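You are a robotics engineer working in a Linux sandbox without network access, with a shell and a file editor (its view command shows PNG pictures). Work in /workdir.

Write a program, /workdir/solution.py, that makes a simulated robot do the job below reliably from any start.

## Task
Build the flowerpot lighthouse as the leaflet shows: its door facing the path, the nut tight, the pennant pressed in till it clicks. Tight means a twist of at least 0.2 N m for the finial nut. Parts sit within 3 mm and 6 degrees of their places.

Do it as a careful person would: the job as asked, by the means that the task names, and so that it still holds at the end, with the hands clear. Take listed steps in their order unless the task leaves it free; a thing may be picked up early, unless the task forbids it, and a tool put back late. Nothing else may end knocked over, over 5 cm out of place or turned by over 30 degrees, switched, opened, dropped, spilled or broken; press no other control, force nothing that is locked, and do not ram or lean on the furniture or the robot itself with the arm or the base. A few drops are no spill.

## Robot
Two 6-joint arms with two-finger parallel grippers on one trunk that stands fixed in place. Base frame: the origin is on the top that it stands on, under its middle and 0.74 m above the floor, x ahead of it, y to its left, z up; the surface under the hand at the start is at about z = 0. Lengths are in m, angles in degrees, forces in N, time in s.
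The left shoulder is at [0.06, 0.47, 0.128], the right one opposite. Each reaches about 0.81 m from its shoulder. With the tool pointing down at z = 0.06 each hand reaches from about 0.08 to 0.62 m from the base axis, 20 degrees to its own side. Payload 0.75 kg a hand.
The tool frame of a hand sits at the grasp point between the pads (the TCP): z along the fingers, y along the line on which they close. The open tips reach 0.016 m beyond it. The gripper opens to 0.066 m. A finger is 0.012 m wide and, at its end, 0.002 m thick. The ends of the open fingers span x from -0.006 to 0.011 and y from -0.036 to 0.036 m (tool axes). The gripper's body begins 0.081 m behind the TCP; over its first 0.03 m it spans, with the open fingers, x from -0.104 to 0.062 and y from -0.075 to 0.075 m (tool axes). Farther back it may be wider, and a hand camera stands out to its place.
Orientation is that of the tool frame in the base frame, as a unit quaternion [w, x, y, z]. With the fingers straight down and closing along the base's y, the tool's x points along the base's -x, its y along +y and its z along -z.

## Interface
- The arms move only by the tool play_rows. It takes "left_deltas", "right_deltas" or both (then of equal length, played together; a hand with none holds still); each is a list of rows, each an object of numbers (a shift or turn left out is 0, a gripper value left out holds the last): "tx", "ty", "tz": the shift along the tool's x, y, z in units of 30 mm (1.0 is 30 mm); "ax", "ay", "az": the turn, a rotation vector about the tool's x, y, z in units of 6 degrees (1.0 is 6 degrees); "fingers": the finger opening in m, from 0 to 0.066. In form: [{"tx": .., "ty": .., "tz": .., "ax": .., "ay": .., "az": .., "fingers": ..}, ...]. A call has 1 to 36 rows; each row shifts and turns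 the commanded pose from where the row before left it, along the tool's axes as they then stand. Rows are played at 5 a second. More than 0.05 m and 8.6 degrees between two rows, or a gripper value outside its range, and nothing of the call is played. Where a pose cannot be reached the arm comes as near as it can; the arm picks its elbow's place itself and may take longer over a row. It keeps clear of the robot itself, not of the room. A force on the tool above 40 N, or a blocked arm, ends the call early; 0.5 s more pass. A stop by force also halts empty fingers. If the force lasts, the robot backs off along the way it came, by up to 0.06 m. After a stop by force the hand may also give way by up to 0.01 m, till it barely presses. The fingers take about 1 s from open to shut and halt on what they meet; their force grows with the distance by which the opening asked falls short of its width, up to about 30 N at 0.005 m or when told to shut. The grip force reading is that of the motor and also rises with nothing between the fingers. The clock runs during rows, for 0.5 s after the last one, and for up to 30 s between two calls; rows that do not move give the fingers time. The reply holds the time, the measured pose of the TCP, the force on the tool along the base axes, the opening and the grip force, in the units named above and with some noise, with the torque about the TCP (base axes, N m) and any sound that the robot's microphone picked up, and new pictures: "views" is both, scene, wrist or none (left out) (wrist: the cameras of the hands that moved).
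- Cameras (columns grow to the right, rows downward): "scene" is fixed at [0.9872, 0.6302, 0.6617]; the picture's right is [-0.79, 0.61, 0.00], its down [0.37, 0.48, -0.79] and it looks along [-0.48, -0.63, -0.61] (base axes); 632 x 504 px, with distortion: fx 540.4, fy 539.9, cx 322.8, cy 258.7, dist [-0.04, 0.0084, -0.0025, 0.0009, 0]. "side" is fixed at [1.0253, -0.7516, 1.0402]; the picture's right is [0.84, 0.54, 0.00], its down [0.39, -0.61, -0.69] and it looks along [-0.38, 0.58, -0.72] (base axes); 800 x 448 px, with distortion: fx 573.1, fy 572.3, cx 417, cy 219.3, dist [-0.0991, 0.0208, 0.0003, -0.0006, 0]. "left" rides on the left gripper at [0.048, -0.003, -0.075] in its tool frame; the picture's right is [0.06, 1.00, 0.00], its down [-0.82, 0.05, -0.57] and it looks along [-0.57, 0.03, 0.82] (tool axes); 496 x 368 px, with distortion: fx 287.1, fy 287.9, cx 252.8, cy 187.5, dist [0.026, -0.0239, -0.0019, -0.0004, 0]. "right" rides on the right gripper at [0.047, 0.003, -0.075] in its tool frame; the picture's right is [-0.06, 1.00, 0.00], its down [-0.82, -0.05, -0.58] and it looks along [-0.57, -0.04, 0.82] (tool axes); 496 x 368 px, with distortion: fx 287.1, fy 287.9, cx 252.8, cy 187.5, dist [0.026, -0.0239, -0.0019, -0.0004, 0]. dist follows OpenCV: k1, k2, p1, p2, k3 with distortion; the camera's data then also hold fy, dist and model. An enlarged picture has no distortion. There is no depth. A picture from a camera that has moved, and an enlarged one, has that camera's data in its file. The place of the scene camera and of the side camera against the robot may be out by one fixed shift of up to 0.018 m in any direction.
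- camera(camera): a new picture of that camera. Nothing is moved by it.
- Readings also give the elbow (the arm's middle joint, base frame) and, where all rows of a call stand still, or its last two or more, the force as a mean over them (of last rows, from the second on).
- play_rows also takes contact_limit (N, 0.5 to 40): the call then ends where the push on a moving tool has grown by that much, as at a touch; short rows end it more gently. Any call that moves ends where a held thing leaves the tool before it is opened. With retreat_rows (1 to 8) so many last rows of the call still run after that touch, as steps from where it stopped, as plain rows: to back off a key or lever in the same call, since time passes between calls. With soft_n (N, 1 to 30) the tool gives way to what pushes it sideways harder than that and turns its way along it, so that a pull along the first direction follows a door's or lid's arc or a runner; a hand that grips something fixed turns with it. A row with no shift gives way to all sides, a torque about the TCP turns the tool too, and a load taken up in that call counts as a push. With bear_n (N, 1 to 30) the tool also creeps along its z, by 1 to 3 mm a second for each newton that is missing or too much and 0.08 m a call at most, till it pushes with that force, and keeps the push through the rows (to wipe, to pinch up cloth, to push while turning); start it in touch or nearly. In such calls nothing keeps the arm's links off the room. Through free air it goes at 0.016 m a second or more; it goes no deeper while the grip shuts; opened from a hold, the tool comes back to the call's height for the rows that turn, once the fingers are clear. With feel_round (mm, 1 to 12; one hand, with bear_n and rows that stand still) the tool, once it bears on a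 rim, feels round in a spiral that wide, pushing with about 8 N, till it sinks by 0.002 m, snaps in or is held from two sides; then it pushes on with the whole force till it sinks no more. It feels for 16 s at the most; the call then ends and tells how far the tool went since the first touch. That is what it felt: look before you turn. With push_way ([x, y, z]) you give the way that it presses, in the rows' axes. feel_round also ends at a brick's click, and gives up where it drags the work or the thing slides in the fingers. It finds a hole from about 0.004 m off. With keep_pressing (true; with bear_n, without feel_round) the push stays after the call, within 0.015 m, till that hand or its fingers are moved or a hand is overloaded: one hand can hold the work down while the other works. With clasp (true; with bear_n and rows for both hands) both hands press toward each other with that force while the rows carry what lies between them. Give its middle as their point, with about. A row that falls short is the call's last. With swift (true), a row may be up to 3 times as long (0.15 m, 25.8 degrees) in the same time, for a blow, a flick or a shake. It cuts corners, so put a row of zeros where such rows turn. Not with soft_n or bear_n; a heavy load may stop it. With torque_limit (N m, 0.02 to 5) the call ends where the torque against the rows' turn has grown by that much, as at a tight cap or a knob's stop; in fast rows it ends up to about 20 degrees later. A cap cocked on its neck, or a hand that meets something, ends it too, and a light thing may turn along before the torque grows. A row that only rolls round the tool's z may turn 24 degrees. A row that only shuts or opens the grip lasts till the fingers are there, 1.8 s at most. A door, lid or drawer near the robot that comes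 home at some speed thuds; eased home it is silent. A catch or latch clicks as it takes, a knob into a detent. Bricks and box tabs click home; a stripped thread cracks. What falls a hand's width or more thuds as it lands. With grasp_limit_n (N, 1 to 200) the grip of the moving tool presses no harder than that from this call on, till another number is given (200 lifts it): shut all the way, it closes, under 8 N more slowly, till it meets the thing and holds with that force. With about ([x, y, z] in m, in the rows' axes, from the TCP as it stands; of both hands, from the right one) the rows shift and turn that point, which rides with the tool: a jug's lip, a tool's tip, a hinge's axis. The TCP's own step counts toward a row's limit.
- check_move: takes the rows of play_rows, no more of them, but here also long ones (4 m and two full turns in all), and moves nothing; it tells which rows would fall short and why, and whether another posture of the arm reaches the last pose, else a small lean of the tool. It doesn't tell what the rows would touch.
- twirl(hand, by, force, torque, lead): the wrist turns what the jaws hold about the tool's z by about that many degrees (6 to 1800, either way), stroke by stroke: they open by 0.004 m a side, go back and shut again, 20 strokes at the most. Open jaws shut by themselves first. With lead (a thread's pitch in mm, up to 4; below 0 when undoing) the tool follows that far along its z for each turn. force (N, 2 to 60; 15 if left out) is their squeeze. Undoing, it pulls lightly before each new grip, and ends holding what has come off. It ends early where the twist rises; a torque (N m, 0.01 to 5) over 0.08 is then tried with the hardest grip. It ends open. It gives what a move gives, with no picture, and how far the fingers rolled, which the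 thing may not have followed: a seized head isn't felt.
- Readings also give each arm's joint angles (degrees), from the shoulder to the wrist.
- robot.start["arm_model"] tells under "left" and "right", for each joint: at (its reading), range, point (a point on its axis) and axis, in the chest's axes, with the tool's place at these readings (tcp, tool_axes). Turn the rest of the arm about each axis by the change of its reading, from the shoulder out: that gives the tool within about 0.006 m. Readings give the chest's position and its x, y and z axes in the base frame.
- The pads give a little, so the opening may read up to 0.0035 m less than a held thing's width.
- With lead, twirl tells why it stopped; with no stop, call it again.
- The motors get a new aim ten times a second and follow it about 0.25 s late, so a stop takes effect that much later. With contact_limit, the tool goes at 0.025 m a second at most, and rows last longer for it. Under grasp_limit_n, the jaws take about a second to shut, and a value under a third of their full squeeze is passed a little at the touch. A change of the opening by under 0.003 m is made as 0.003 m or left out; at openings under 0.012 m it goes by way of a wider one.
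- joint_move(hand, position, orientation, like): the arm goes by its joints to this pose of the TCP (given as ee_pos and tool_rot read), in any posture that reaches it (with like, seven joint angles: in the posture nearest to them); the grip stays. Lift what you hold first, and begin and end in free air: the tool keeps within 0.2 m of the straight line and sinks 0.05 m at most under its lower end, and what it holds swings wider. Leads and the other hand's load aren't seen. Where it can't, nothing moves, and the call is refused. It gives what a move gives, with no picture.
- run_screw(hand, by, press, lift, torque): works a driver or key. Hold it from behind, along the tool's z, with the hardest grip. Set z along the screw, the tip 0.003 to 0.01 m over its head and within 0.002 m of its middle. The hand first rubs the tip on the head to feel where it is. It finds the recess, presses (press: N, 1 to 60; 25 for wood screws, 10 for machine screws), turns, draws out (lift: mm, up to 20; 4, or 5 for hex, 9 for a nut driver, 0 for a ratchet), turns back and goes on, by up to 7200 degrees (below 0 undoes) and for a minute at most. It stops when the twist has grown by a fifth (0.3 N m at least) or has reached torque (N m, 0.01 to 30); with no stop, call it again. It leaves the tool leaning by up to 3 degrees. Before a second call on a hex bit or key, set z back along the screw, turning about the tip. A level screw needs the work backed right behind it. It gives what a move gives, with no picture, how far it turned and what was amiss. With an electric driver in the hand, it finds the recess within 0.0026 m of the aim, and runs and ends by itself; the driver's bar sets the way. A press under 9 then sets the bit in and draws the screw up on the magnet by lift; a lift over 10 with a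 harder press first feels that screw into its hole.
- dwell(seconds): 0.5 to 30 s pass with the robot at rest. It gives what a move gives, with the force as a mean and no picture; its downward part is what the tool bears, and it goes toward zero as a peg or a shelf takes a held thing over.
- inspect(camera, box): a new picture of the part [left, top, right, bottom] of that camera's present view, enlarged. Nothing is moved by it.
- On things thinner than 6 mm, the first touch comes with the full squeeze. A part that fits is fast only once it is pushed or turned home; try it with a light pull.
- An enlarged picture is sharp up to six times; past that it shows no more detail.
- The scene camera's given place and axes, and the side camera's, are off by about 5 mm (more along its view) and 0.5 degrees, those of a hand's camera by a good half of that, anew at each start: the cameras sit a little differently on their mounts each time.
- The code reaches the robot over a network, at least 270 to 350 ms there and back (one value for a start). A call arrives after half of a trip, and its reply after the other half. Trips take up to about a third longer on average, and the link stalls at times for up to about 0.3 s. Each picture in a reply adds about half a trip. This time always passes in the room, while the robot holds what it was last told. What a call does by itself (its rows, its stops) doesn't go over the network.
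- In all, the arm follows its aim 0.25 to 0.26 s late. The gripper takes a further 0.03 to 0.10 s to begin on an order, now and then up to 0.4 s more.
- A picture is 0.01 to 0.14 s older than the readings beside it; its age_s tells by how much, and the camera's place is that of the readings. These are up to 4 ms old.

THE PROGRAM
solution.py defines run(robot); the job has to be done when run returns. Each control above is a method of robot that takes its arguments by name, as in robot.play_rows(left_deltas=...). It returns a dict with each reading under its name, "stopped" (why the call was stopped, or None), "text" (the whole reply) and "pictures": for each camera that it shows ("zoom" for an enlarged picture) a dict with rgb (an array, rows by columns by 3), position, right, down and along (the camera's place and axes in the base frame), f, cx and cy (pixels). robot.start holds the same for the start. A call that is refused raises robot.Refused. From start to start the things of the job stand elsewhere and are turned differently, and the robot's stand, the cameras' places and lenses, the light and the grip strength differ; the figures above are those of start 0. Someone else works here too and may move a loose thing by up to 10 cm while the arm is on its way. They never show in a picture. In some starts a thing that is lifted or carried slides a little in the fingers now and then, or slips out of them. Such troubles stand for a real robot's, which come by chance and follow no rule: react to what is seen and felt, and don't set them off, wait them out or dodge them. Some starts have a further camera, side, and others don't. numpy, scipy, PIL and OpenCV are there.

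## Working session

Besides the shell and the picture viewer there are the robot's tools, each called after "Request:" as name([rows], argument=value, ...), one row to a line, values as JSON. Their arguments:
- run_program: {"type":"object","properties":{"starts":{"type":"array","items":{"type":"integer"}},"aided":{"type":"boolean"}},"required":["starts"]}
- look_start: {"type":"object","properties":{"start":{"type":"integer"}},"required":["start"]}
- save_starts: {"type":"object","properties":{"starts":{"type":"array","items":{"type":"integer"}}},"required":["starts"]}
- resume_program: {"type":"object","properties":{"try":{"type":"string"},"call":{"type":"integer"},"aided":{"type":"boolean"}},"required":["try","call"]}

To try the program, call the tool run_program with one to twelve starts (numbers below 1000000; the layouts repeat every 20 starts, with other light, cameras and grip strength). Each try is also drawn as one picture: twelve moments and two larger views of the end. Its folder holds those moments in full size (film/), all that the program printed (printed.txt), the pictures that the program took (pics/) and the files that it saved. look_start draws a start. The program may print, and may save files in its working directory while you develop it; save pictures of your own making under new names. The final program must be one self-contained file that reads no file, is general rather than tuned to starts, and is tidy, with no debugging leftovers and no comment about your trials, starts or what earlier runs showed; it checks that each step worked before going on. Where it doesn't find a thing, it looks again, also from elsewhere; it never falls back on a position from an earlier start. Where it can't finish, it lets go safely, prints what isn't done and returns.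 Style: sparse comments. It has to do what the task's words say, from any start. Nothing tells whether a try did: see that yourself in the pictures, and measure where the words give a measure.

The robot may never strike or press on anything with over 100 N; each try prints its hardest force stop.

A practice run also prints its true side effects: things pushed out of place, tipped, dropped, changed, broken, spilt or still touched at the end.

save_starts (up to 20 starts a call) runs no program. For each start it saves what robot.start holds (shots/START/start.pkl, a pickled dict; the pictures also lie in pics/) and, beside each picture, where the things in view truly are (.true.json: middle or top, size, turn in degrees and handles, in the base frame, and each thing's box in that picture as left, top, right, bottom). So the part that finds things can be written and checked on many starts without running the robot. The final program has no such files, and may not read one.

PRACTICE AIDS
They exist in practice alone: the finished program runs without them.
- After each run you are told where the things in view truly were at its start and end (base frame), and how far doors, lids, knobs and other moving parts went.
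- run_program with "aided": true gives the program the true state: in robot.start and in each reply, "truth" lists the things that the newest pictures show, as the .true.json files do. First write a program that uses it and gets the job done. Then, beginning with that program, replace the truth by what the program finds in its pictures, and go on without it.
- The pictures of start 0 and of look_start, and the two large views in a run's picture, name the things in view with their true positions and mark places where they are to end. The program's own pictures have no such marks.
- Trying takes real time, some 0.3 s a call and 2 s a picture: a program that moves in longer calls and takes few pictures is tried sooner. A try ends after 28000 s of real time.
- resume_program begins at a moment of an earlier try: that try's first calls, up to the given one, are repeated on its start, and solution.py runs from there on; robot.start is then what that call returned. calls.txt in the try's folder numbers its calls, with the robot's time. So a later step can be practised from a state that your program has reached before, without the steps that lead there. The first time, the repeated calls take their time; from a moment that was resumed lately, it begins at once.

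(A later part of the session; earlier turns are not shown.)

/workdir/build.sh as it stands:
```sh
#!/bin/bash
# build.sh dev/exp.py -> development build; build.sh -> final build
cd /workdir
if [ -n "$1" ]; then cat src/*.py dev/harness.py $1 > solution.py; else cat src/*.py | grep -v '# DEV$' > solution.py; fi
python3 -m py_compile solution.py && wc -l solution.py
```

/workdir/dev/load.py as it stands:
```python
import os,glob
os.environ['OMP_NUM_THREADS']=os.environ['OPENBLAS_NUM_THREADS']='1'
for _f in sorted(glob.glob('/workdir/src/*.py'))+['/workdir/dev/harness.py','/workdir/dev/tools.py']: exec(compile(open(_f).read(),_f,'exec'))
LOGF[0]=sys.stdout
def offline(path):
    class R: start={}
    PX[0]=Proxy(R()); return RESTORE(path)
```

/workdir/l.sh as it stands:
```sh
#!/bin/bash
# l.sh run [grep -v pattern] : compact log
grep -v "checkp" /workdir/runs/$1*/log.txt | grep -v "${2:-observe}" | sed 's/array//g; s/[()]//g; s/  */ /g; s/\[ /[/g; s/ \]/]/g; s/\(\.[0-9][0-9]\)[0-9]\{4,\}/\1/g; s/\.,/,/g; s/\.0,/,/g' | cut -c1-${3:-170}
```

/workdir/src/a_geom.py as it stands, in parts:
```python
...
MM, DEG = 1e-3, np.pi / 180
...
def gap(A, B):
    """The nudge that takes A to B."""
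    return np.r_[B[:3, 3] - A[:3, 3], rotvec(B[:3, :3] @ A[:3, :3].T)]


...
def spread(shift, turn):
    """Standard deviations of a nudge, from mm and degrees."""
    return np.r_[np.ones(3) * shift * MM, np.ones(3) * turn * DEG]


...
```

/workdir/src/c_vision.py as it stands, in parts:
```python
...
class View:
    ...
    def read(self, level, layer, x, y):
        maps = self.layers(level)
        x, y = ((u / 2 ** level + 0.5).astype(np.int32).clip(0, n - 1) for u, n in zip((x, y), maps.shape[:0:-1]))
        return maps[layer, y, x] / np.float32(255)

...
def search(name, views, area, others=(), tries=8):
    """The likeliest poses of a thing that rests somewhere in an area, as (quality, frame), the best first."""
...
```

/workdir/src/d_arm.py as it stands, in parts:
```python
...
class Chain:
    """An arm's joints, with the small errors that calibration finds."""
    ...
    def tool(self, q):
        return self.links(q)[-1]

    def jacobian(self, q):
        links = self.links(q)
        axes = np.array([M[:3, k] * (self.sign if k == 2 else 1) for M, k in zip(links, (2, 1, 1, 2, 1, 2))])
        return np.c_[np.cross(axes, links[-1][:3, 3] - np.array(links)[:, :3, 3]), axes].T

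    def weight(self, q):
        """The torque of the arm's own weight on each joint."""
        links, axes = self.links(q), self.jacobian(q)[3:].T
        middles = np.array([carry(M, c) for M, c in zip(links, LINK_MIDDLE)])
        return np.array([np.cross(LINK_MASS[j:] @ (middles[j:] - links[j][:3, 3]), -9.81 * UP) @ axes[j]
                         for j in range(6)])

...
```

```bash
cd /workdir && cat > /tmp/st.py <<'EOF'
import re,numpy as np,glob
np.set_printoptions(precision=1,suppress=True,linewidth=200)
for s in (0,1,2,3,4,6,7,8,9,10):
    L=open(f'runs/032_start{s}/log.txt').read().split('\n'); prev=None; rows=[]; plan=''
    for l in L:
        if 'PLAN tree' in l: plan=' '.join(l.split()[4:8]); prev=None
        m=re.search(r'seen \[(.*?)\] (\S+) \[(.*?)\]',l)
        if m:
            v=np.array(m[1].split(),float)
            if prev is not None and 1<prev[2]<9 and np.hypot(*prev[:2])<=1.05 and v[2]<1: rows.append(np.r_[prev,v,float(m[2])])
            prev=v
    rows=np.array(rows); d=rows[:,3:5]-rows[:,:2]; ok=rows[:,5]<-4.5
    print(s,plan,'n',len(rows),'in',ok.sum(),'drift in',d[ok].mean(0) if ok.any() else '',d[ok].std(0) if ok.any() else '','drift blocked',d[~ok].mean(0) if (~ok).any() else '','z blocked',np.sort(rows[~ok,5])[::max(1,(~ok).sum()//8)], 'start in',rows[ok,:2].mean(0) if ok.any() else '','blocked',rows[~ok,:2].mean(0) if (~ok).any() else '')
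EOF
python3 /tmp/st.py; ./l.sh 032_start0 observe 200 | sed -n 36,110p
```

```text
0 left 0.9 lean 47 n 16 in 0 drift in   drift blocked [ 0.1 -0.5] z blocked [-4.2 -2.3 -2.3 -2.  -1.9 -1.7 -1.5 -1.2] start in  blocked [0.1 0. ]
1 left 0.2 lean 15 n 26 in 23 drift in [-0.6  0.8] [0.4 0.7] drift blocked [-0.2  1.2] z blocked [-3.3 -2.9 -2. ] start in [0.1 0.1] blocked [0.1 0.3]
2 right 0.3 lean 15 n 36 in 23 drift in [-0.6  0.5] [0.5 0.4] drift blocked [-0.1  0.7] z blocked [-4.3 -3.7 -3.1 -2.8 -2.7 -2.6 -2.5 -2.5 -2.4 -2.1 -2.  -1.9 -1.9] start in [-0.1 -0.1] blocked [0.1 0. ]
3 left 0.2 lean 15 n 65 in 13 drift in [-0.4  0.4] [0.4 0.5] drift blocked [ 0.3 -0.8] z blocked [-4.  -2.5 -2.4 -2.3 -1.9 -1.7 -1.5 -1.2 -0.4] start in [-0.1  0.1] blocked [-0.   0.2]
4 right 0.6 lean 40 n 74 in 22 drift in [-0.4  0.3] [0.6 0.8] drift blocked [-0.8 -0.5] z blocked [-4.4 -2.9 -2.6 -2.4 -2.2 -2.1 -2.  -1.9 -1.4] start in [0.2 0.1] blocked [-0.  -0.1]
6 right 0.2 lean 15 n 45 in 19 drift in [-0.3  0.6] [0.4 0.4] drift blocked [ 0.7 -0.4] z blocked [-4.5 -3.2 -2.4 -2.1 -1.9 -1.8 -1.6 -0.9 -0.8] start in [-0.1 -0.1] blocked [-0.1  0.1]
7 left 0.3 lean 30 n 35 in 24 drift in [-0.4  0.7] [0.5 0.5] drift blocked [-0.9  0.9] z blocked [-4.4 -4.4 -3.1 -2.9 -2.8 -2.6 -2.6 -2.6 -2.3 -2.  -1.3] start in [-0.   0.1] blocked [-0.1  0.2]
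8 left 0.3 lean 30 n 34 in 25 drift in [-0.2  0.8] [0.5 0.7] drift blocked [-1.4  1.4] z blocked [-4.4 -3.3 -3.1 -2.7 -2.3 -2.  -1.5 -1.3 -0.4] start in [-0.1  0.1] blocked [ 0.2 -0. ]
9 right 1.0 lean 56 n 7 in 6 drift in [-0.4  0.8] [0.2 0.6] drift blocked [-2.   1.8] z blocked [-1.6] start in [-0.2 -0.3] blocked [-0.1 -0.3]
10 left 0.5 lean 40 n 36 in 25 drift in [-0.4  0.3] [0.5 0.4] drift blocked [-1.   0.8] z blocked [-4.1 -3.6 -3.2 -2.9 -2.5 -2.4 -2.4 -2.2 -2.2 -2.  -1.4] start in [-0.1  0.1] blocked [-0.1 -0.1]
[53 108s] learn right 0.52 moved [0.1 0.1 0.7 0.2 -0.1 0.1]
[55 113s] learn right 0.58 moved [-1. 0.4 0.2 0.4 0.4 0.2]
[56 119s] search bead [0.74, 0.73, 0.73, 0.72]
[56 119s] surveyed ['base', 0.8, 0, 'board', 0.86, 0, 'board', 0.87, 0, 'leaflet', 0.44, 0, 'rack', 0.75, 0, 'large', 0.79, 0, 'medium', 0.77, 0, 'small', 0.72, 0, 'saucer', 0.85, 0, 'roof', 0.88, 27,
[60 119s] PLAN base right 0.6 lean 52 0 190.0 100 100 [447.8 -51.7 0.]
[68 161s] at grasp [0.4 0.5 0.3 0.4 -1. -0.1] [0.6 0.7 1.1]
[69 162s] shut 7.5 7.8 [-1.7 -2.3 0.3] 29.7
[71 168s] lifted [2.2 0.2 -0.3 -0.6 -1. 0.4] [-3.2 -2.1 -7.3]
[82 194s] base [-8.5 17.1 0.1 -0. 0. -1.5]
[82 194s] PLAN base right 0.2 lean 30 0 190.0 40 40 [424.3 -64.6 0.]
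[100 252s] at grasp [-2.6 5. -4. 1.6 1.1 0.1] [0.1 1.4 -0.1]
[101 253s] shut 7.8 7.8 [0.5 -1. -0.6] 29.9
[110 275s] lifted [-2.6 6.3 -5.4 2.3 0.9 0.2] [1. 1.2 -5.4]
[121 295s] base [-8. 30.9 0.1 -0. -0. 2.1]
[121 295s] PLAN tree left 0.7 lean 47 0 25.0 70 260 [351.4 -64.7 12.6]
[128 332s] at grasp [-0.6 0.1 -0.9 0.1 0.1 -0.] [2.6 -1.3 0.7]
[129 334s] shut 24.9 26.0 [1.2 -1. 1.6] 13.4
[135 351s] seen [-0.6 -4.3 21.1] 0.66 [-0.8 2.5 -1.1]
[141 359s] seen [-0.2 0.6 4.6] 0.64 [-0.5 0.3 0.5]
[145 366s] seen [0.4 -0.6 -1.9] 3.69 [-2.3 2.2 2.7]
[156 384s] seen [0.5 -0.4 4.8] 0.15 [1.6 -0.4 0.4]
[160 390s] seen [-0.6 -0.6 -2.] 1.92 [-1.3 2.3 3.]
[166 399s] seen [-0.1 0.1 4.5] 0.56 [-0.4 -0.3 -1.]
[170 404s] seen [-0.1 -0.2 -2.6] 2.35 [-1.9 3.8 5.5]
[178 417s] seen [-0.6 -0.1 4.6] 0.90 [-0.4 -0.8 -0.6]
[182 423s] seen [-0.2 -0.2 -2.3] 3.03 [-0.3 1.7 3.5]
[190 436s] seen [0.1 -0. 5.6] 0.29 [-0.8 -1.1 -0.7]
[194 441s] seen [0.4 -1.2 -1.2] 0.63 [-1.7 1.1 2.6]
[199 447s] seen [-0.2 0. 3.5] 0.26 [0.9 -1.4 -0.7]
[203 453s] seen [0. -0.4 -2.1] 0.41 [-2.2 2.9 3.6]
[210 463s] seen [-0.1 -0.1 5.3] 0.15 [0.1 -0.3 -0.5]
[214 468s] seen [0.4 -0.5 -1.9] 0.78 [-1.5 2.2 3.2]
[219 474s] seen [0.3 0.1 4.9] 0.67 [0.8 -1.9 -0.7]
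[223 479s] seen [-0.2 0.8 -4.2] 1.35 [-0.5 1.2 0.6]
[224 485s] seat [-0.6 0.8 -0.8] [-1.2 0.1 1.1]
[230 490s] left at [-0.8 0.9 -2.5] 0.31
[230 490s] PLAN base right 0.3 lean 30 0 190.0 20 20 [431.4 -48.3 0.]
[250 563s] at grasp [-1.6 3.1 -5.6 1. 0.3 0.4] [-0.3 -0.5 -0.2]
[251 564s] shut 7.5 7.8 [-0.4 -0.4 -0.9] 29.7
[260 584s] lifted [0.6 3.3 -7.7 1. -0.4 0.5] [1. 0. -6.4]
[276 617s] ALARM base 0.16 0.72 440
[278 617s] search base [0.83, 0.82, 0.64, 0.64]
[278 617s] find base 0.83 [427.3 -26. 115.7] 0 was [426.3 -39.2 107.3] [[429, -21, 116.], 23, 0]
[278 617s] ALARM tree 0.14 0.38 186
[280 617s] search tree []
[280 617s] find tree 0.83 [369.5 -69.4 41.8] 0 was [350.7 -63.8 42.] [[371, -65, 43.], -42, 0]
[282 617s] PLAN base right 0.2 lean 30 0 190.0 20 20 [427.3 -56.1 0.]
[300 683s] at grasp [-4.1 5.1 -5.8 1.7 0.3 0.4] [0.8 -0.4 0.2]
[301 685s] shut 7.8 7.8 [1.8 1.3 -0.2] 29.7
[310 706s] lifted [-1.3 4.5 -6.5 1.7 0.3 0.1] [-0.8 -0.7 -7.]
[321 725s] base [-4.5 25.8 0.1 0. -0. -1.5]
[321 725s] PLAN base right 0.2 lean 30 0 190.0 20 20 [437.8 -45.3 0.]
[339 785s] at grasp [-3. 5.5 -2.9 1.5 0.3 0.3] [1.3 -1.4 0.7]
[340 787s] shut 7.5 7.8 [0.1 -1.7 0.5] 30.1
[349 808s] lifted [-0.7 6. -6.5 1.9 0.1 0.3] [2.1 2.1 -5.4]
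[360 828s] base [-5.2 26.6 0.5 -0. -0. -13.3]
[360 828s] PLAN base right 0.2 lean 30 0 190.0 30 30 [432.6 -63.6 0.]
[378 889s] at grasp [-2.9 6.1 -4.2 1.8 0.7 0.3] [2.2 1.9 0.8]
[379 890s] shut 7.8 7.8 [0.2 -1.7 -0.1] 30.1
[388 912s] lifted [-2.7 6.1 -5.5 2.1 0.9 0.2] [-1. -1.7 -6.8]
[399 933s] base [-3.1 27. 0.5 -0. 0. -6.4]
[399 933s] PLAN tree left 0.9 lean 47 0 25.0 70 260 [365.1 -68.7 13.]
[406 956s] at grasp [-0.1 0.3 0.6 -0. -0. -0.1] [-1.8 2.8 0.5]
[407 958s] shut 24.9 26.0 [0.2 2.8 0.3] 14.6
[412 964s] seen [-1. -0.6 24.7] 0.97 [-0.9 2.4 -0.2]
[421 978s] seen [0.3 -0. 4.2] 1.02 [0.6 1. -0.5]
[425 984s] seen [-0. -1. -1.5] 3.23 [-2.1 2.7 5.1]
[430 992s] seen [0.7 -0.1 3.2] 0.97 [1.2 -1.5 -1.7]
[434 998s] seen [-0.3 -0.3 -2.3] 1.93 [-1.6 1.6 4.5]
[443 1012s] seen [0.3 0.2 4.7] 0.44 [-0.8 0.4 -1.3]
[447 1018s] seen [0.2 0. -2.3] 0.36 [-0.1 -0.3 2.2]
[456 1032s] seen [0.1 -0.1 3.6] 0.79 [0.7 -0.7 -0.1]
[460 1037s] seen [1.1 -0.8 -1.2] 2.12 [-2. 3.3 2.7]
[468 1050s] seen [-0.1 1. 4.5] 0.95 [-0.3 -0.3 -0.3]
[473 1057s] seen [0.1 0. 5.1] 0.45 [0.4 0. 0.2]
```

```bash
cd /workdir && sed -n 58,85p runs/032_start0/calls.txt | cut -c1-200; python3 - <<'EOF'
import numpy as np
np.set_printoptions(precision=1,suppress=True,linewidth=220)
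J=np.loadtxt('runs/032_start0/joints.txt'); J=J[J[:,0]==1]
D=180/np.pi
for r in J[6:30]: print(r[1],int(r[2]),'goal',r[15:21]*D,'q-goal',(r[21:27]-r[15:21])*D,'aim-q',(r[3:9]-r[21:27])*D,r[33:36])
EOF
```

```text
58 126.5 s inspect
59 127.1 s inspect
60 127.7 s inspect
61 150.3 s play_rows
62 150.7 s inspect
63 151.2 s inspect
64 151.7 s camera
65 155.0 s play_rows
66 157.1 s play_rows
67 159.2 s play_rows
68 160.8 s play_rows
69 162.5 s play_rows
70 164.9 s play_rows
71 167.6 s play_rows
72 174.9 s play_rows
73 179.4 s play_rows
74 182.1 s play_rows
75 185.1 s play_rows
76 187.6 s play_rows
77 189.7 s play_rows
78 191.0 s play_rows
79 193.8 s play_rows
80 194.2 s inspect
81 194.7 s inspect
82 195.2 s camera
83 216.7 s play_rows
84 217.1 s inspect
85 217.6 s inspect
0.6 0 goal [ 45.2  26.1  67.4 -18.4  38.2  25.9] q-goal [-0.4  0.1 -0.1  0.4 -0.3 -0.3] aim-q [ 0.2 -0.9 -1.2 -0.3 -0.1  0.2] [0.7 0.1 0.5]
0.6 0 goal [ 44.4  32.5  60.5 -17.9  38.2  25. ] q-goal [-0.2  0.2 -0.6  0.5  0.6 -0.8] aim-q [-0.2 -1.1 -0.6 -0.3 -0.6  0.3] [-0.6 -0.1  0.4]
0.6 0 goal [ 44.   35.4  57.7 -17.5  38.1  24.4] q-goal [-0.  -0.3  0.  -0.2 -0.4  0.7] aim-q [-0.3 -0.8 -0.9 -0.2 -0.2 -0.2] [-2.3 -0.6  0.2]
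0.6 0 goal [ 44.   35.1  58.4 -17.7  37.1  24.7] q-goal [ 0.   0.   0.3  0.4  0.3 -0.3] aim-q [-0.2 -1.5 -0.2 -0.4 -0.6 -0.1] [-1.9 -1.3 -1.5]
0.6 0 goal [ 44.2  35.1  58.7 -19.   36.8  25.9] q-goal [ 0.  -0.  -0.  -0.1 -0.2  0. ] aim-q [ 0.2 -1.5 -0.5 -0.3 -0.3  0.2] [0.6 0.7 1.1]
0.6 1 goal [ 44.3  35.   55.8 -17.8  39.7  24.3] q-goal [-0.   0.2 -0.  -0.9 -0.6 -0.3] aim-q [ 0.1 -3.1 -1.7 -0.5 -1.   0. ] [-3.2 -2.1 -7.3]
0.6 1 goal [ 29.8  34.1  57.3  55.2  80.5 -86.2] q-goal [ 0.1 -0.  -0.2  4.8  0.3  0.6] aim-q [-0.4 -1.6 -1.2  1.7 -0.  -0.7] [ 0.7 -0.9 -5. ]
0.0 1 goal [ 29.8  34.4  60.4  55.7  78.4 -89. ] q-goal [ 0.  -0.   0.   2.8  0.   0. ] aim-q [-0.4 -1.6 -0.4  1.4  0.  -0.5] [-1.2 -0.3 -5.7]
0.0 1 goal [ 29.8  34.5  60.7  55.8  78.2 -89.3] q-goal [ 0.4 -0.1  0.3  3.9 -0.1 -0.4] aim-q [-0.5 -1.5 -0.8  0.3  0.2 -0.1] [-0.6  1.5 -4.6]
0.0 1 goal [ 29.8  34.6  61.1  55.9  77.9 -89.7] q-goal [ 0.6 -0.1  0.2  4.5  0.1 -0.4] aim-q [-1.  -1.5 -0.6 -0.3 -0.1  0. ] [-2.5  1.7 -1.3]
0.6 0 goal [ 26.6  31.6  58.6  56.4  83.9 -88.3] q-goal [-1.1  0.2  2.1  3.5 -0.5 -3.6] aim-q [ 0.5 -2.1 -3.3 -2.8  0.6  3.5] [ 0.1  0.9 -0.6]
0.6 0 goal [47.9 19.4 65.5  3.  65.7 -0.9] q-goal [-1.1 -1.6  2.2  2.  -3.4 -0.6] aim-q [ 1.7 -0.4 -3.6 -3.6  3.3  2.4] [1.5 2.8 0.1]
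0.6 0 goal [48.  23.2 65.2  2.5 62.4 -0.5] q-goal [-0.  -0.9  1.5  1.4 -1.7 -0.1] aim-q [ 1.2  0.9 -4.1 -3.1  3.   1.8] [-1.5 -1.8 -0.6]
0.6 0 goal [48.  22.3 67.   2.5 60.3 -0.6] q-goal [-0.1  0.   1.   1.6 -1.6 -0.1] aim-q [ 0.9 -0.1 -2.7 -3.2  2.8  1.7] [1.  1.5 0.9]
0.6 0 goal [48.  22.4 66.9  2.5 60.3 -0.6] q-goal [-0.  -0.   1.2  1.7 -1.9 -0.2] aim-q [ 1.2 -0.  -3.7 -3.3  3.3  2. ] [ 1.2  1.5 -0.1]
0.6 0 goal [47.9 22.3 67.   2.5 60.3 -0.6] q-goal [-0.1 -0.   1.2  1.8 -1.9 -0.2] aim-q [ 1.2 -0.  -3.8 -3.4  3.3  2. ] [0.9 1.  0.3]
0.6 0 goal [47.9 22.3 67.1  2.6 60.2 -0.6] q-goal [ 0.1 -0.   1.   1.4 -1.6  0.1] aim-q [ 1.2 -0.  -3.6 -3.   3.   1.7] [1.4 2.4 0.3]
0.6 0 goal [48.  22.3 67.1  2.5 60.2 -0.5] q-goal [-0.1 -0.   1.   1.9 -1.9 -0.6] aim-q [ 0.8 -0.  -3.6 -3.5  3.2  1.8] [0.7 0.9 1. ]
0.6 0 goal [47.9 22.9 65.8  2.6 61.7 -0.6] q-goal [ 0.1 -0.3  1.4  1.4 -1.6 -0. ] aim-q [ 1.2  0.8 -4.  -3.1  3.   1.8] [-2.5 -2.3 -1.6]
0.6 0 goal [48.  22.6 66.5  2.5 60.9 -0.6] q-goal [-0.2 -0.   1.1  1.8 -1.8 -0.3] aim-q [ 0.9  0.1 -3.7 -3.4  3.2  2. ] [-0.8  0.3  0.1]
0.6 0 goal [48.  24.8 65.4  2.5 60.6 -0.5] q-goal [ 0.2  0.2  0.9  1.4 -1.4  0. ] aim-q [ 1.1  0.5 -3.5 -3.1  2.8  1.7] [-1.8 -1.2 -0.1]
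0.6 0 goal [47.9 25.  65.   2.5 61.1 -0.6] q-goal [ 0.   0.   1.2  1.5 -1.8 -0. ] aim-q [ 0.7 -0.  -3.8 -3.1  3.2  1.3] [ 0.9  0.1 -0.5]
0.6 0 goal [47.9 25.  65.   2.5 61.1 -0.6] q-goal [-0.   0.   1.1  1.7 -1.6 -0. ] aim-q [ 0.8 -0.  -3.7 -3.3  3.   1.6] [-0.6 -2.2 -1.1]
0.6 0 goal [47.9 25.  64.9  2.6 61.1 -0.6] q-goal [-0.1 -0.   1.2  1.7 -2.  -0.3] aim-q [ 1.2 -0.  -3.7 -3.4  3.4  1.9] [ 2.   2.5 -0.6]
```

```bash
cd /workdir && cat > dev/txt.py <<'EOF'
def dev_main(robot):
    print(robot.start['text'][:1500]); print([k for k in robot.start])
EOF
./build.sh dev/txt.py; for s in 0 1 2 3 4 6 7 8 9 10; do echo == $s; ./l.sh 032_start$s observe 200 | grep "\] base \|PLAN base\|TROUBLE the base" | sed 's/^.*txt://' | head -8; done
```

```text
2317 solution.py
== 0
[60 119s] PLAN base right 0.6 lean 52 0 190.0 100 100 [447.8 -51.7 0.]
[82 194s] base [-8.5 17.1 0.1 -0. 0. -1.5]
[82 194s] PLAN base right 0.2 lean 30 0 190.0 40 40 [424.3 -64.6 0.]
[121 295s] base [-8. 30.9 0.1 -0. -0. 2.1]
[230 490s] PLAN base right 0.3 lean 30 0 190.0 20 20 [431.4 -48.3 0.]
[282 617s] PLAN base right 0.2 lean 30 0 190.0 20 20 [427.3 -56.1 0.]
[321 725s] base [-4.5 25.8 0.1 0. -0. -1.5]
[321 725s] PLAN base right 0.2 lean 30 0 190.0 20 20 [437.8 -45.3 0.]
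== 1
[62 126s] PLAN base right 0.9 lean 52 0 190.0 140 140 [436.1 8.1 0.]
[60 117s] PLAN base right 0.5 lean 47 0 190.0 300 300 [453. -3.7 0.]
[82 186s] base [-18.4 17.4 0.4 0. -0. -0.2]
== 2
[62 116s] PLAN base left 0.2 lean 47 0 190.0 310 310 [472. 15. 0.]
[83 173s] base [1.8 0.1 0. 0. -0. 1.7]
== 3
[65 114s] PLAN base right 0.3 lean 40 0 190.0 90 90 [427.9 -39. 0.]
[86 183s] base [-9.2 17.3 -6.9 -0.8 -0.8 -0.7]
== 4
[60 117s] PLAN base right 0.2 lean 40 0 190.0 230 230 [432.5 -20.6 0.]
[78 174s] base [1.6 0.1 0.1 0. 0. -1.3]
== 6
[58 113s] PLAN base right 0.3 lean 52 0 190.0 30 30 [443.5 6.3 0.]
[78 174s] base [2.7 0.3 0.1 -0. 0. -0.6]
[110 243s] PLAN base left 0.4 lean 40 0 190.0 270 270 [416.2 7.2 0.]
[131 305s] base [16.8 11.6 0.6 0. 0. 1.7]
== 7
[58 122s] PLAN base right 0.4 lean 30 0 190.0 260 260 [431.9 -31.2 0.]
[79 190s] base [-11.3 12.3 0.1 0. 0. 1.3]
[79 190s] PLAN base right 0.2 lean 30 0 190.0 220 220 [420.7 -79. 0.]
[97 236s] base [0.7 -0.4 0.1 0. 0. -0.2]
[97 236s] PLAN base right 0.2 lean 30 0 190.0 220 220 [421.3 -19.3 0.]
[116 281s] base [3.7 -1.7 0.1 0. 0. 0.3]
== 8
[60 122s] PLAN base right 0.5 lean 40 0 190.0 270 270 [445.4 -43.9 0.]
[84 194s] base [-12.9 12.9 0.6 0. 0.1 0.2]
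== 9
[62 117s] PLAN base right 0.3 lean 30 0 190.0 280 280 [407.3 -45.3 0.]
[85 185s] base [-12.7 13.5 0.1 -0. 0. 1.1]
== 10
[60 117s] PLAN base right 0.5 lean 47 0 190.0 300 300 [453. -3.7 0.]
[82 186s] base [-18.4 17.4 0.4 0. -0. -0.2]
```

Request:
resume_program(try="032_start0", call=72, aided=true)

```text
start 0: the program ran to its end; ended at 175 s after 0 calls; force stops 0; side effects: light base is still touched; picture: runs/033_start0/film.png
truly, at the start (base frame, m): lighthouse base middle [0.569, -0.017, 0.116], turned -70.0 degrees; large tower pot middle [0.428, -0.25, 0.04], turned 90.0 degrees; medium tower pot middle [0.531, -0.262, 0.036], turned 8.0 degrees; small tower pot middle [0.548, -0.362, 0.032], turned -71.0 degrees; wooden spacer middle [0.616, -0.378, 0.028], turned 159.0 degrees; wooden spacer middle [0.632, -0.295, 0.028], turned 141.0 degrees; gallery saucer middle [0.371, 0.213, 0.016], turned 2.0 degrees; lamp bead middle [0.32, 0.311, 0.011], turned -57.0 degrees; lantern tube middle [0.51, 0.137, 0.021], turned 67.0 degrees; lantern roof middle [0.441, 0.399, 0.015], turned 105.0 degrees; toy hut middle [0.624, 0.353, 0.029], turned 61.0 degrees; toy tree middle [0.559, 0.32, 0.04], turned 108.0 degrees; finial nut middle [0.655, 0.174, 0.017], turned -60.0 degrees; blue pennant middle [0.529, 0.393, 0.013], turned 47.0 degrees; leaflet middle [0.2, -0.083, 0.133], turned 98.0 degrees; ware board middle [0.503, -0.305, 0.005], turned 90.0 degrees
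truly, at the end (base frame, m): lighthouse base middle [0.44, -0.034, 0.144], turned 10.0 degrees; large tower pot middle [0.428, -0.25, 0.04], turned 90.0 degrees; medium tower pot middle [0.531, -0.262, 0.036], turned 8.0 degrees; small tower pot middle [0.548, -0.362, 0.032], turned -71.0 degrees; wooden spacer middle [0.616, -0.378, 0.028], turned 159.0 degrees; wooden spacer middle [0.632, -0.295, 0.028], turned 141.0 degrees; gallery saucer middle [0.371, 0.213, 0.016], turned 2.0 degrees; lamp bead middle [0.32, 0.311, 0.011], turned -57.0 degrees; lantern tube middle [0.51, 0.137, 0.021], turned 67.0 degrees; lantern roof middle [0.441, 0.399, 0.015], turned 105.0 degrees; toy hut middle [0.624, 0.353, 0.029], turned 61.0 degrees; toy tree middle [0.559, 0.32, 0.04], turned 108.0 degrees; finial nut middle [0.655, 0.174, 0.017], turned -60.0 degrees; blue pennant middle [0.529, 0.393, 0.013], turned 47.0 degrees; tea towel middle [0.317, 0.554, 0.018], its own corners [[0.324, 0.54, 0.001], [0.37, 0.646, 0.005], [0.362, 0.639, 0.014], [0.209, 0.478, 0.001]], 30% lying open; leaflet middle [0.2, -0.083, 0.133], turned 98.0 degrees
clock: 174.9
left_ee_pos: [0.3291, 0.4732, 0.2528]
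left_tool_rot: [0.08, -0.005, 0.997, -0.005]
left_ft_force: [0.2, -0.6, -0.1]
left_moment: [0.0, -0.01, 0.02]
left_opening: 0.0661
left_gripper_force: 0.0
left_joint angles: [-1.2, -22.9, 0.0, 108.6, 0.7, 85.1, -0.7]
left_elbow: [-0.0021, 0.469, 0.428]
right_ee_pos: [0.4498, -0.0493, 0.2375]
right_tool_rot: [-0.286, 0.706, -0.499, -0.412]
right_ft_force: [0.5, -0.5, -5.7]
right_moment: [-0.16, -0.04, 0.03]
right_opening: 0.0075
right_gripper_force: 30.4
right_joint angles: [29.9, 34.1, 0.0, 57.0, 60.0, 80.8, -85.6]
right_elbow: [0.249, -0.3619, 0.3432]
right joints allow a turn about the tool's z of: [260.0, -90.0]
chest position: [0.0001, 0.0001, 0.1279]
chest axes: [[1.0, 0.0, -0.0001], [0.0, 1.0, 0.0], [0.0001, 0.0, 1.0]]
['stopped', 'text', 'clock', 'left_ee_pos', 'left_tool_rot', 'left_ft_force', 'left_moment', 'left_opening', 'left_gripper_force', 'left_joint angles', 'left_elbow', 'right_ee_pos', 'right_tool_rot', 'right_ft_force', 'right_moment', 'right_opening', 'right_gripper_force', 'right_joint angles', 'right_elbow', "right joints allow a turn about the tool's z of", 'chest position', 'chest axes', 'truth', 'pictures', 'arm_model']
cpu 8.034099999998379e-05
```

```bash
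cd /workdir && cat > /tmp/rg.py <<'EOF'
exec(open('/workdir/dev/load.py').read())
np.set_printoptions(precision=2,suppress=True,linewidth=220)
X=[];Y=[];S=[]
for s in (0,1,2,3,4,6,7,8,9,10):
    J=np.loadtxt(f'/workdir/runs/032_start{s}/joints.txt')
    for k,r in enumerate(J):
        c=Chain(int(r[0])); q=r[21:27]; aim=r[27:33]
        X.append(np.c_[c.jacobian(q).T@r[33:39],c.weight(q)]); Y.append(aim-q); S.append((s,k,r[0],r[2]))
X,Y,S=map(np.array,(X,Y,S))
ok=(S[:,0]!=0)&(S[:,1]<45)
R=Y*0
for j in range(6):
    A=X[:,j]; w=ok.copy()
    for _ in range(3):
        c=np.linalg.lstsq(A[w],Y[w,j],rcond=None)[0]; R[:,j]=Y[:,j]-A@c; w=ok&(abs(R[:,j])<3*R[w,j].std())
    print(j,'K',-1/c[0],'sag deg/Nm',-c[1]/DEG,'res',R[w,j].std()/DEG,'range',A[w,0].std())
for s in (0,1,3,7):
  print(s)
  for i in np.flatnonzero((S[:,0]==s)&(S[:,2]==1))[8:22]: print(S[i],R[i]/DEG,X[i,:,0])
EOF
python3 /tmp/rg.py
```

```text
0 K 173.3405654063848 sag deg/Nm -0.0 res 0.2517938565138154 range 0.4090343725106547
1 K 259.81676075444045 sag deg/Nm 0.12566177995242123 res 0.33818189875337 range 1.1750092206380565
2 K 231.3208686690631 sag deg/Nm 0.11504644973733932 res 0.26198263796184945 range 0.9535930033171451
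3 K 89.4587549566513 sag deg/Nm 0.6256758345874274 res 0.3107490474107108 range 0.22565016451965725
4 K 255.78490882472394 sag deg/Nm 0.4093763877693737 res 0.20498636277318577 range 0.40122332992895676
5 K 60.448893856598104 sag deg/Nm 3.3033738172260962 res 0.28618178393137783 range 0.03130276516024417
0
[ 0. 14.  1.  0.] [ 0.12  0.25  0.18  0.16  0.24 -0.31] [ 0.69 -0.28  0.2   0.14  0.2   0.02]
[ 0. 15.  1.  0.] [-0.03  0.2   0.36 -0.24 -0.13  0.1 ] [0.2  0.77 0.92 0.13 0.41 0.03]
[ 0. 16.  1.  0.] [ 0.07 -0.11 -0.02 -0.09  0.03  0.03] [ 0.1  -0.65 -0.6  -0.05 -0.26 -0.02]
[ 0. 17.  1.  1.] [ 0.13 -0.21  0.24 -0.15 -0.37  0.23] [0.32 4.58 3.75 0.44 1.48 0.06]
[ 0. 18.  1.  1.] [-0.38 -0.    0.15  0.31 -0.06 -0.53] [-0.62  2.83  1.71 -1.1   0.06  0.03]
[ 0. 19.  1.  1.] [-0.08  0.1   0.36  0.31  0.15 -0.3 ] [ 0.36  3.06  2.07 -1.04  0.26  0.02]
[ 0. 20.  1.  1.] [-0.22  0.02 -0.12 -0.46  0.27  0.13] [ 0.84  2.56  1.5  -0.49  0.04  0.03]
[ 0. 21.  1.  1.] [-0.22 -0.37 -0.17 -0.63  0.1   0.09] [ 1.78  0.56  0.55  0.23  0.4  -0.03]
[ 0. 22.  1.  0.] [ 0.76 -0.25 -2.33 -3.29  0.53  3.33] [ 0.3   0.37  0.14 -0.05 -0.09  0.01]
[ 0. 23.  1.  0.] [ 1.64  1.28 -3.4  -3.44  3.49  2.22] [ 0.46  0.34 -0.46  0.14 -0.5  -0.04]
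[ 0. 24.  1.  0.] [ 1.04  1.79 -2.94 -3.02  3.34  1.64] [ 0.01  0.16  0.65 -0.03  0.49 -0.03]
[ 0. 25.  1.  0.] [ 1.03  1.14 -2.52 -3.08  3.02  1.63] [ 0.16 -0.34 -0.64  0.06 -0.37 -0.02]
[ 0. 26.  1.  0.] [ 1.08  1.33 -2.83 -3.23  3.45  1.82] [ 0.06  0.3  -0.21 -0.01 -0.23 -0.02]
[ 0. 27.  1.  0.] [ 1.12  1.25 -2.86 -3.31  3.46  1.84] [-0.    0.   -0.29  0.01 -0.2   0.  ]
1
[ 1. 14.  1.  0.] [ 0.22  0.66 -0.09 -0.23  0.22 -0.05] [ 0.42 -0.04  0.28  0.04  0.31  0.01]
[ 1. 15.  1.  0.] [-0.12  0.2  -0.3  -0.45  0.28  0.07] [-0.74 -0.83 -0.92  0.11 -0.55  0.02]
[ 1. 16.  1.  1.] [ 0.18  0.44 -0.64 -0.58  0.22  0.59] [ 0.3   3.7   2.25 -0.69  0.41 -0.01]
[ 1. 17.  1.  1.] [ 0.05  0.29 -0.33 -0.27  0.1   0.2 ] [ 0.07  3.41  1.63 -0.54 -0.06  0.02]
[ 1. 18.  1.  1.] [ 0.12  0.36  0.26 -0.29 -0.19 -0.03] [ 0.17  3.58  2.85 -0.8   1.02 -0.01]
[ 1. 19.  1.  1.] [-0.04  0.55 -0.59 -0.72  0.18  0.21] [-0.22  4.32  2.96 -0.99  0.71 -0.08]
[ 1. 20.  1.  1.] [-0.    0.52 -0.42 -0.09  0.09  0.18] [-0.16  4.39  2.47 -0.82  0.2  -0.  ]
[ 1. 21.  1.  1.] [ 0.15  0.42 -0.08 -0.15  0.03  0.15] [ 0.79  3.88  3.14 -0.85  1.2  -0.03]
[ 1. 22.  1.  1.] [ 0.17  0.5   0.05 -0.15  0.16 -0.26] [ 0.48  4.23  3.14 -0.85  1.03 -0.01]
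[ 1. 23.  1.  1.] [ 0.23  0.33  0.34 -0.12 -0.06 -0.1 ] [ 0.82  3.73  3.31 -0.75  1.44  0.05]
[ 1. 24.  1.  1.] [-0.18  0.48  0.49 -0.74 -0.22  0.38] [-0.81  3.39  2.55  0.95  0.73  0.02]
[ 1. 25.  1.  1.] [-0.13  0.62  0.51 -0.49 -0.05  0.13] [-0.95  3.68  3.25  0.99  1.15 -0.02]
[ 1. 26.  1.  1.] [-0.02  0.44  0.63 -0.28 -0.    0.42] [-0.98  2.75  2.52  0.71  0.97 -0.03]
[ 1. 27.  1.  1.] [ 0.37 -0.09  0.22 -0.2   0.02  0.28] [-0.46  0.62 -0.51 -0.15 -0.71 -0.  ]
3
[ 3. 14.  1.  0.] [-0.05 -0.12  0.12 -0.12 -0.19 -0.14] [-0.06  0.09  0.   -0.01 -0.02  0.  ]
[ 3. 15.  1.  0.] [-0.06  0.28 -0.17  0.15 -0.09 -0.19] [-0.19  0.08  0.11 -0.    0.11  0.02]
[ 3. 16.  1.  1.] [-0.08 -0.15 -0.43  0.52  0.1  -0.15] [-0.06  4.54  3.25  0.3   0.99 -0.  ]
[ 3. 17.  1.  1.] [ 0.01  0.15  0.12  0.42 -0.06  0.05] [ 0.1   3.4   2.82 -0.74  0.76  0.02]
[ 3. 18.  1.  1.] [-0.24 -0.07 -0.    0.11 -0.08  0.09] [ 0.49  2.01  1.24 -0.22  0.24 -0.03]
[ 3. 19.  1.  1.] [-0.36 -0.13  0.31 -0.01  0.01 -0.17] [ 1.19  1.53  1.71 -0.09  0.75 -0.07]
[ 3. 20.  1.  1.] [-0.52 -0.16  0.08 -0.21 -0.03  0.03] [1.49 0.98 0.38 0.38 0.04 0.  ]
[ 3. 21.  1.  0.] [-0.04 -0.22  0.04  0.28  0.11 -0.51] [0.6  0.56 0.34 0.11 0.02 0.04]
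[ 3. 22.  1.  0.] [-0.35 -0.28 -0.01  0.25  0.04 -0.34] [-0.08  0.05 -0.46 -0.08 -0.34 -0.03]
7
[ 7. 14.  1.  0.] [-0.36  0.06 -0.26  0.06  0.24  0.06] [-0.34 -0.37 -0.36 -0.17 -0.11  0.02]
[ 7. 15.  1.  1.] [-0.11  0.31 -0.01  0.16 -0.1  -0.07] [ 0.03  3.72  3.25  0.73  1.23 -0.03]
[ 7. 16.  1.  1.] [ 0.08 -0.05 -0.42  0.06  0.17 -0.  ] [ 0.66  2.96  1.28  0.51 -0.31 -0.04]
[ 7. 17.  1.  1.] [-0.33  0.42 -0.09  0.24  0.32 -0.48] [ 0.11  4.17  3.53 -0.67  1.22 -0.  ]
[ 7. 18.  1.  1.] [-0.24 -0.3  -0.16 -0.05  0.01 -0.07] [ 1.34  1.57  0.89  0.28  0.18 -0.01]
[ 7. 19.  1.  1.] [-0.61 -0.19 -0.1  -0.09  0.11 -0.22] [ 1.78  0.66  0.78  0.3   0.42 -0.18]
[ 7. 20.  1.  1.] [-0.75 -0.44 -0.35 -0.52 -0.14  0.17] [ 1.2  -0.96 -0.88  0.43 -0.2  -0.02]
[ 7. 21.  1.  0.] [-0.22  0.02 -0.5   0.06  0.43 -0.31] [0.44 0.84 0.77 0.02 0.34 0.01]
[ 7. 22.  1.  0.] [ 0.16 -0.57 -0.12 -0.37 -0.16  0.55] [-0.17 -0.24 -0.67 -0.1  -0.42 -0.02]
[ 7. 23.  1.  0.] [ 0.09 -0.05  0.27 -0.22 -0.32  0.13] [ 0.05  0.06  0.32 -0.01  0.26 -0.06]
[ 7. 24.  1.  0.] [-0.34 -0.14 -0.22 -0.18  0.32 -0.07] [-0.44 -0.61 -0.38 -0.14 -0.07  0.04]
[ 7. 25.  1.  1.] [-0.07  0.08 -0.26 -0.22 -0.04 -0.09] [-0.06  4.5   3.68  0.06  1.21 -0.02]
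[ 7. 26.  1.  1.] [-0.28 -0.88 -0.11 -0.19 -0.23  0.  ] [-0.05  3.03  1.51  0.06  0.07  0.04]
[ 7. 27.  1.  1.] [-0.27 -0.42 -0.09 -0.12 -0.03  0.26] [-0.16  2.99  1.41  0.08  0.09  0.07]
```

```bash
cd /workdir && cat >> /tmp/rg.py <<'EOF'
print('-----')
J=np.loadtxt('/workdir/runs/032_start0/joints.txt'); c=Chain(1)
for i in np.flatnonzero((S[:,0]==0)&(S[:,2]==1))[11:26]:
    r=J[int(S[i,1])]; aim=r[27:33]; A=c.tool(aim); T=c.tool(aim-R[i]); print(S[i,1],gap(A,T)/spread(1,1),'aim-q',gap(c.tool(r[21:27]),A)/spread(1,1),r[39:42])
big=ok&(S[:,3]==1)
for j in range(6):
    w=ok&(abs(X[:,j,0])>2*X[ok,j,0].std()); sag=np.array([0,.126,.115,.626,.41,0])[j]*DEG
    y=Y[w,j]+sag*X[w,j,1]; x=X[w,j,0]; print(j,w.sum(),'K',-(x@x)/(x@y),-(x@y)/(y@y))
EOF
python3 /tmp/rg.py | sed -n '/-----/,$p'
```

```text
-----
17.0 [ 1.07 -1.06 -1.69 -0.28  0.24 -0.11] aim-q [-0.13 -0.16 45.91  3.24 -3.94  0.24] [0. 0. 6.]
18.0 [-2.54  2.17 -0.13 -0.36  0.19  0.18] aim-q [-2.24 -0.21 29.06  3.   -2.22  0.01] [0. 0. 6.]
19.0 [ 0.6   0.48  2.14 -0.09 -0.37 -0.19] aim-q [-1.48  0.14 27.68  2.75 -1.81 -0.06] [0. 0. 6.]
20.0 [-1.33  2.41  0.96  0.44  0.08  0.04] aim-q [ 1.72 -3.52 25.96  1.79 -2.19 -0.36] [0. 0. 6.]
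21.0 [-1.45  2.78 -2.67  0.32  0.67  0.14] aim-q [ 5.03 -6.45 22.65  1.18 -2.41 -0.85] [0. 0. 6.]
22.0 [ 1.01 -0.89 -5.58  2.84  0.79  0.55] aim-q [-2.45  0.36 24.02 -1.41 -2.37 -0.61] [0. 0. 0.]
23.0 [ 3.73 -3.96 -4.46  2.59  0.63  0.44] aim-q [-3.31  2.03 20.94 -1.19 -2.02 -0.58] [0. 0. 0.]
24.0 [ 0.3  -1.62  3.62  3.11  0.12  0.41] aim-q [ 0.38  2.52 15.83 -1.23 -1.76 -0.39] [0. 0. 0.]
25.0 [ 0.97 -0.67 -0.48  2.74  0.53  0.33] aim-q [-0.51  0.37 16.29 -1.36 -1.79 -0.35] [0. 0. 0.]
26.0 [ 1.18 -0.71  0.14  3.01  0.34  0.42] aim-q [-0.94  0.81 17.94 -1.4  -1.77 -0.41] [0. 0. 0.]
27.0 [ 1.33 -0.75 -0.88  2.99  0.46  0.4 ] aim-q [-1.17  1.02 18.16 -1.45 -1.85 -0.34] [0. 0. 0.]
28.0 [ 1.46 -1.89 -0.63  2.6   0.41  0.22] aim-q [-0.74  1.2  17.68 -1.15 -1.79 -0.24] [0. 0. 0.]
29.0 [ 0.    0.49 -1.91  2.87  0.59  0.69] aim-q [ 0.01 -0.34 17.24 -1.52 -1.82 -0.62] [0. 0. 0.]
30.0 [ 1.06 -1.7   5.85  3.34 -0.05  0.26] aim-q [ 0.62  2.36 15.58 -1.27 -1.76 -0.34] [0. 0. 0.]
31.0 [ 2.07 -1.47  1.33  3.05  0.26  0.37] aim-q [-0.21  0.71 16.2  -1.51 -1.77 -0.5 ] [0. 0. 0.]
0 20 K 107.47417562613596 84.50553462902973
1 41 K 257.86008189965327 195.45531039039608
2 33 K 214.216250497099 180.91767431441266
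3 27 K 76.21823591312592 55.29571794514647
4 26 K 247.14680432354416 138.25479451271806
5 15 K -312.6402237430592 -1.7175912582142407
```

Request:
resume_program(try="032_start0", call=77, aided=true)

```text
start 0: the program ran to its end; ended at 190 s after 0 calls; force stops 0; side effects: none; picture: runs/034_start0/film.png
truly, at the start (base frame, m): lighthouse base middle [0.569, -0.017, 0.116], turned -70.0 degrees; large tower pot middle [0.428, -0.25, 0.04], turned 90.0 degrees; medium tower pot middle [0.531, -0.262, 0.036], turned 8.0 degrees; small tower pot middle [0.548, -0.362, 0.032], turned -71.0 degrees; wooden spacer middle [0.616, -0.378, 0.028], turned 159.0 degrees; wooden spacer middle [0.632, -0.295, 0.028], turned 141.0 degrees; gallery saucer middle [0.371, 0.213, 0.016], turned 2.0 degrees; lamp bead middle [0.32, 0.311, 0.011], turned -57.0 degrees; lantern tube middle [0.51, 0.137, 0.021], turned 67.0 degrees; lantern roof middle [0.441, 0.399, 0.015], turned 105.0 degrees; toy hut middle [0.624, 0.353, 0.029], turned 61.0 degrees; toy tree middle [0.559, 0.32, 0.04], turned 108.0 degrees; finial nut middle [0.655, 0.174, 0.017], turned -60.0 degrees; blue pennant middle [0.529, 0.393, 0.013], turned 47.0 degrees; leaflet middle [0.2, -0.083, 0.133], turned 98.0 degrees; ware board middle [0.503, -0.305, 0.005], turned 90.0 degrees
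truly, at the end (base frame, m): lighthouse base middle [0.441, -0.03, 0.116], turned 8.0 degrees; large tower pot middle [0.428, -0.25, 0.04], turned 90.0 degrees; medium tower pot middle [0.531, -0.262, 0.036], turned 8.0 degrees; small tower pot middle [0.548, -0.362, 0.032], turned -71.0 degrees; wooden spacer middle [0.616, -0.378, 0.028], turned 159.0 degrees; wooden spacer middle [0.632, -0.295, 0.028], turned 141.0 degrees; gallery saucer middle [0.371, 0.213, 0.016], turned 2.0 degrees; lamp bead middle [0.32, 0.311, 0.011], turned -57.0 degrees; lantern tube middle [0.51, 0.137, 0.021], turned 67.0 degrees; lantern roof middle [0.441, 0.399, 0.015], turned 105.0 degrees; toy hut middle [0.624, 0.353, 0.029], turned 61.0 degrees; toy tree middle [0.559, 0.32, 0.04], turned 108.0 degrees; finial nut middle [0.655, 0.174, 0.017], turned -60.0 degrees; blue pennant middle [0.529, 0.393, 0.013], turned 47.0 degrees; tea towel middle [0.317, 0.554, 0.018], its own corners [[0.324, 0.54, 0.001], [0.37, 0.646, 0.005], [0.362, 0.639, 0.014], [0.209, 0.478, 0.001]], 30% lying open; leaflet middle [0.2, -0.083, 0.133], turned 98.0 degrees
clock: 189.7
left_ee_pos: [0.3291, 0.4732, 0.2528]
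left_tool_rot: [0.08, -0.005, 0.997, -0.005]
left_ft_force: [0.2, -0.5, -0.1]
left_mean force: [0.04, -0.11, 0.06]
left_moment: [0.0, -0.01, 0.02]
left_opening: 0.0661
left_gripper_force: 0.0
left_joint angles: [-1.2, -22.9, 0.0, 108.6, 0.7, 85.1, -0.7]
left_elbow: [-0.002, 0.4689, 0.428]
right_ee_pos: [0.4468, -0.0473, 0.2117]
right_tool_rot: [-0.281, 0.726, -0.498, -0.382]
right_ft_force: [-0.6, -0.8, 0.2]
right_mean force: [0.43, 0.38, 0.05]
right_moment: [0.02, -0.05, -0.02]
right_opening: 0.0215
right_gripper_force: 0.1
right_joint angles: [31.0, 33.7, 0.0, 60.6, 56.7, 77.8, -89.0]
right_elbow: [0.2451, -0.359, 0.3437]
right hand out of reach, approached as far as the arm can: row 1 (row 1: the arm can't take that pose from this posture; short by 0.0 m and 3.0 degrees)
right joints allow a turn about the tool's z of: [260.0, -80.0]
chest position: [0.0001, 0.0001, 0.1279]
chest axes: [[1.0, 0.0, 0.0], [0.0, 1.0, 0.0], [0.0, 0.0, 1.0]]
['stopped', 'text', 'clock', 'left_ee_pos', 'left_tool_rot', 'left_ft_force', 'left_mean force', 'left_moment', 'left_opening', 'left_gripper_force', 'left_joint angles', 'left_elbow', 'right_ee_pos', 'right_tool_rot', 'right_ft_force', 'right_mean force', 'right_moment', 'right_opening', 'right_gripper_force', 'right_joint angles', 'right_elbow', 'right hand out of reach, approached as far as the arm can', "right joints allow a turn about the tool's z of", 'chest position', 'chest axes', 'truth', 'pictures', 'arm_model']
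cpu 0.00012255100000002628
```

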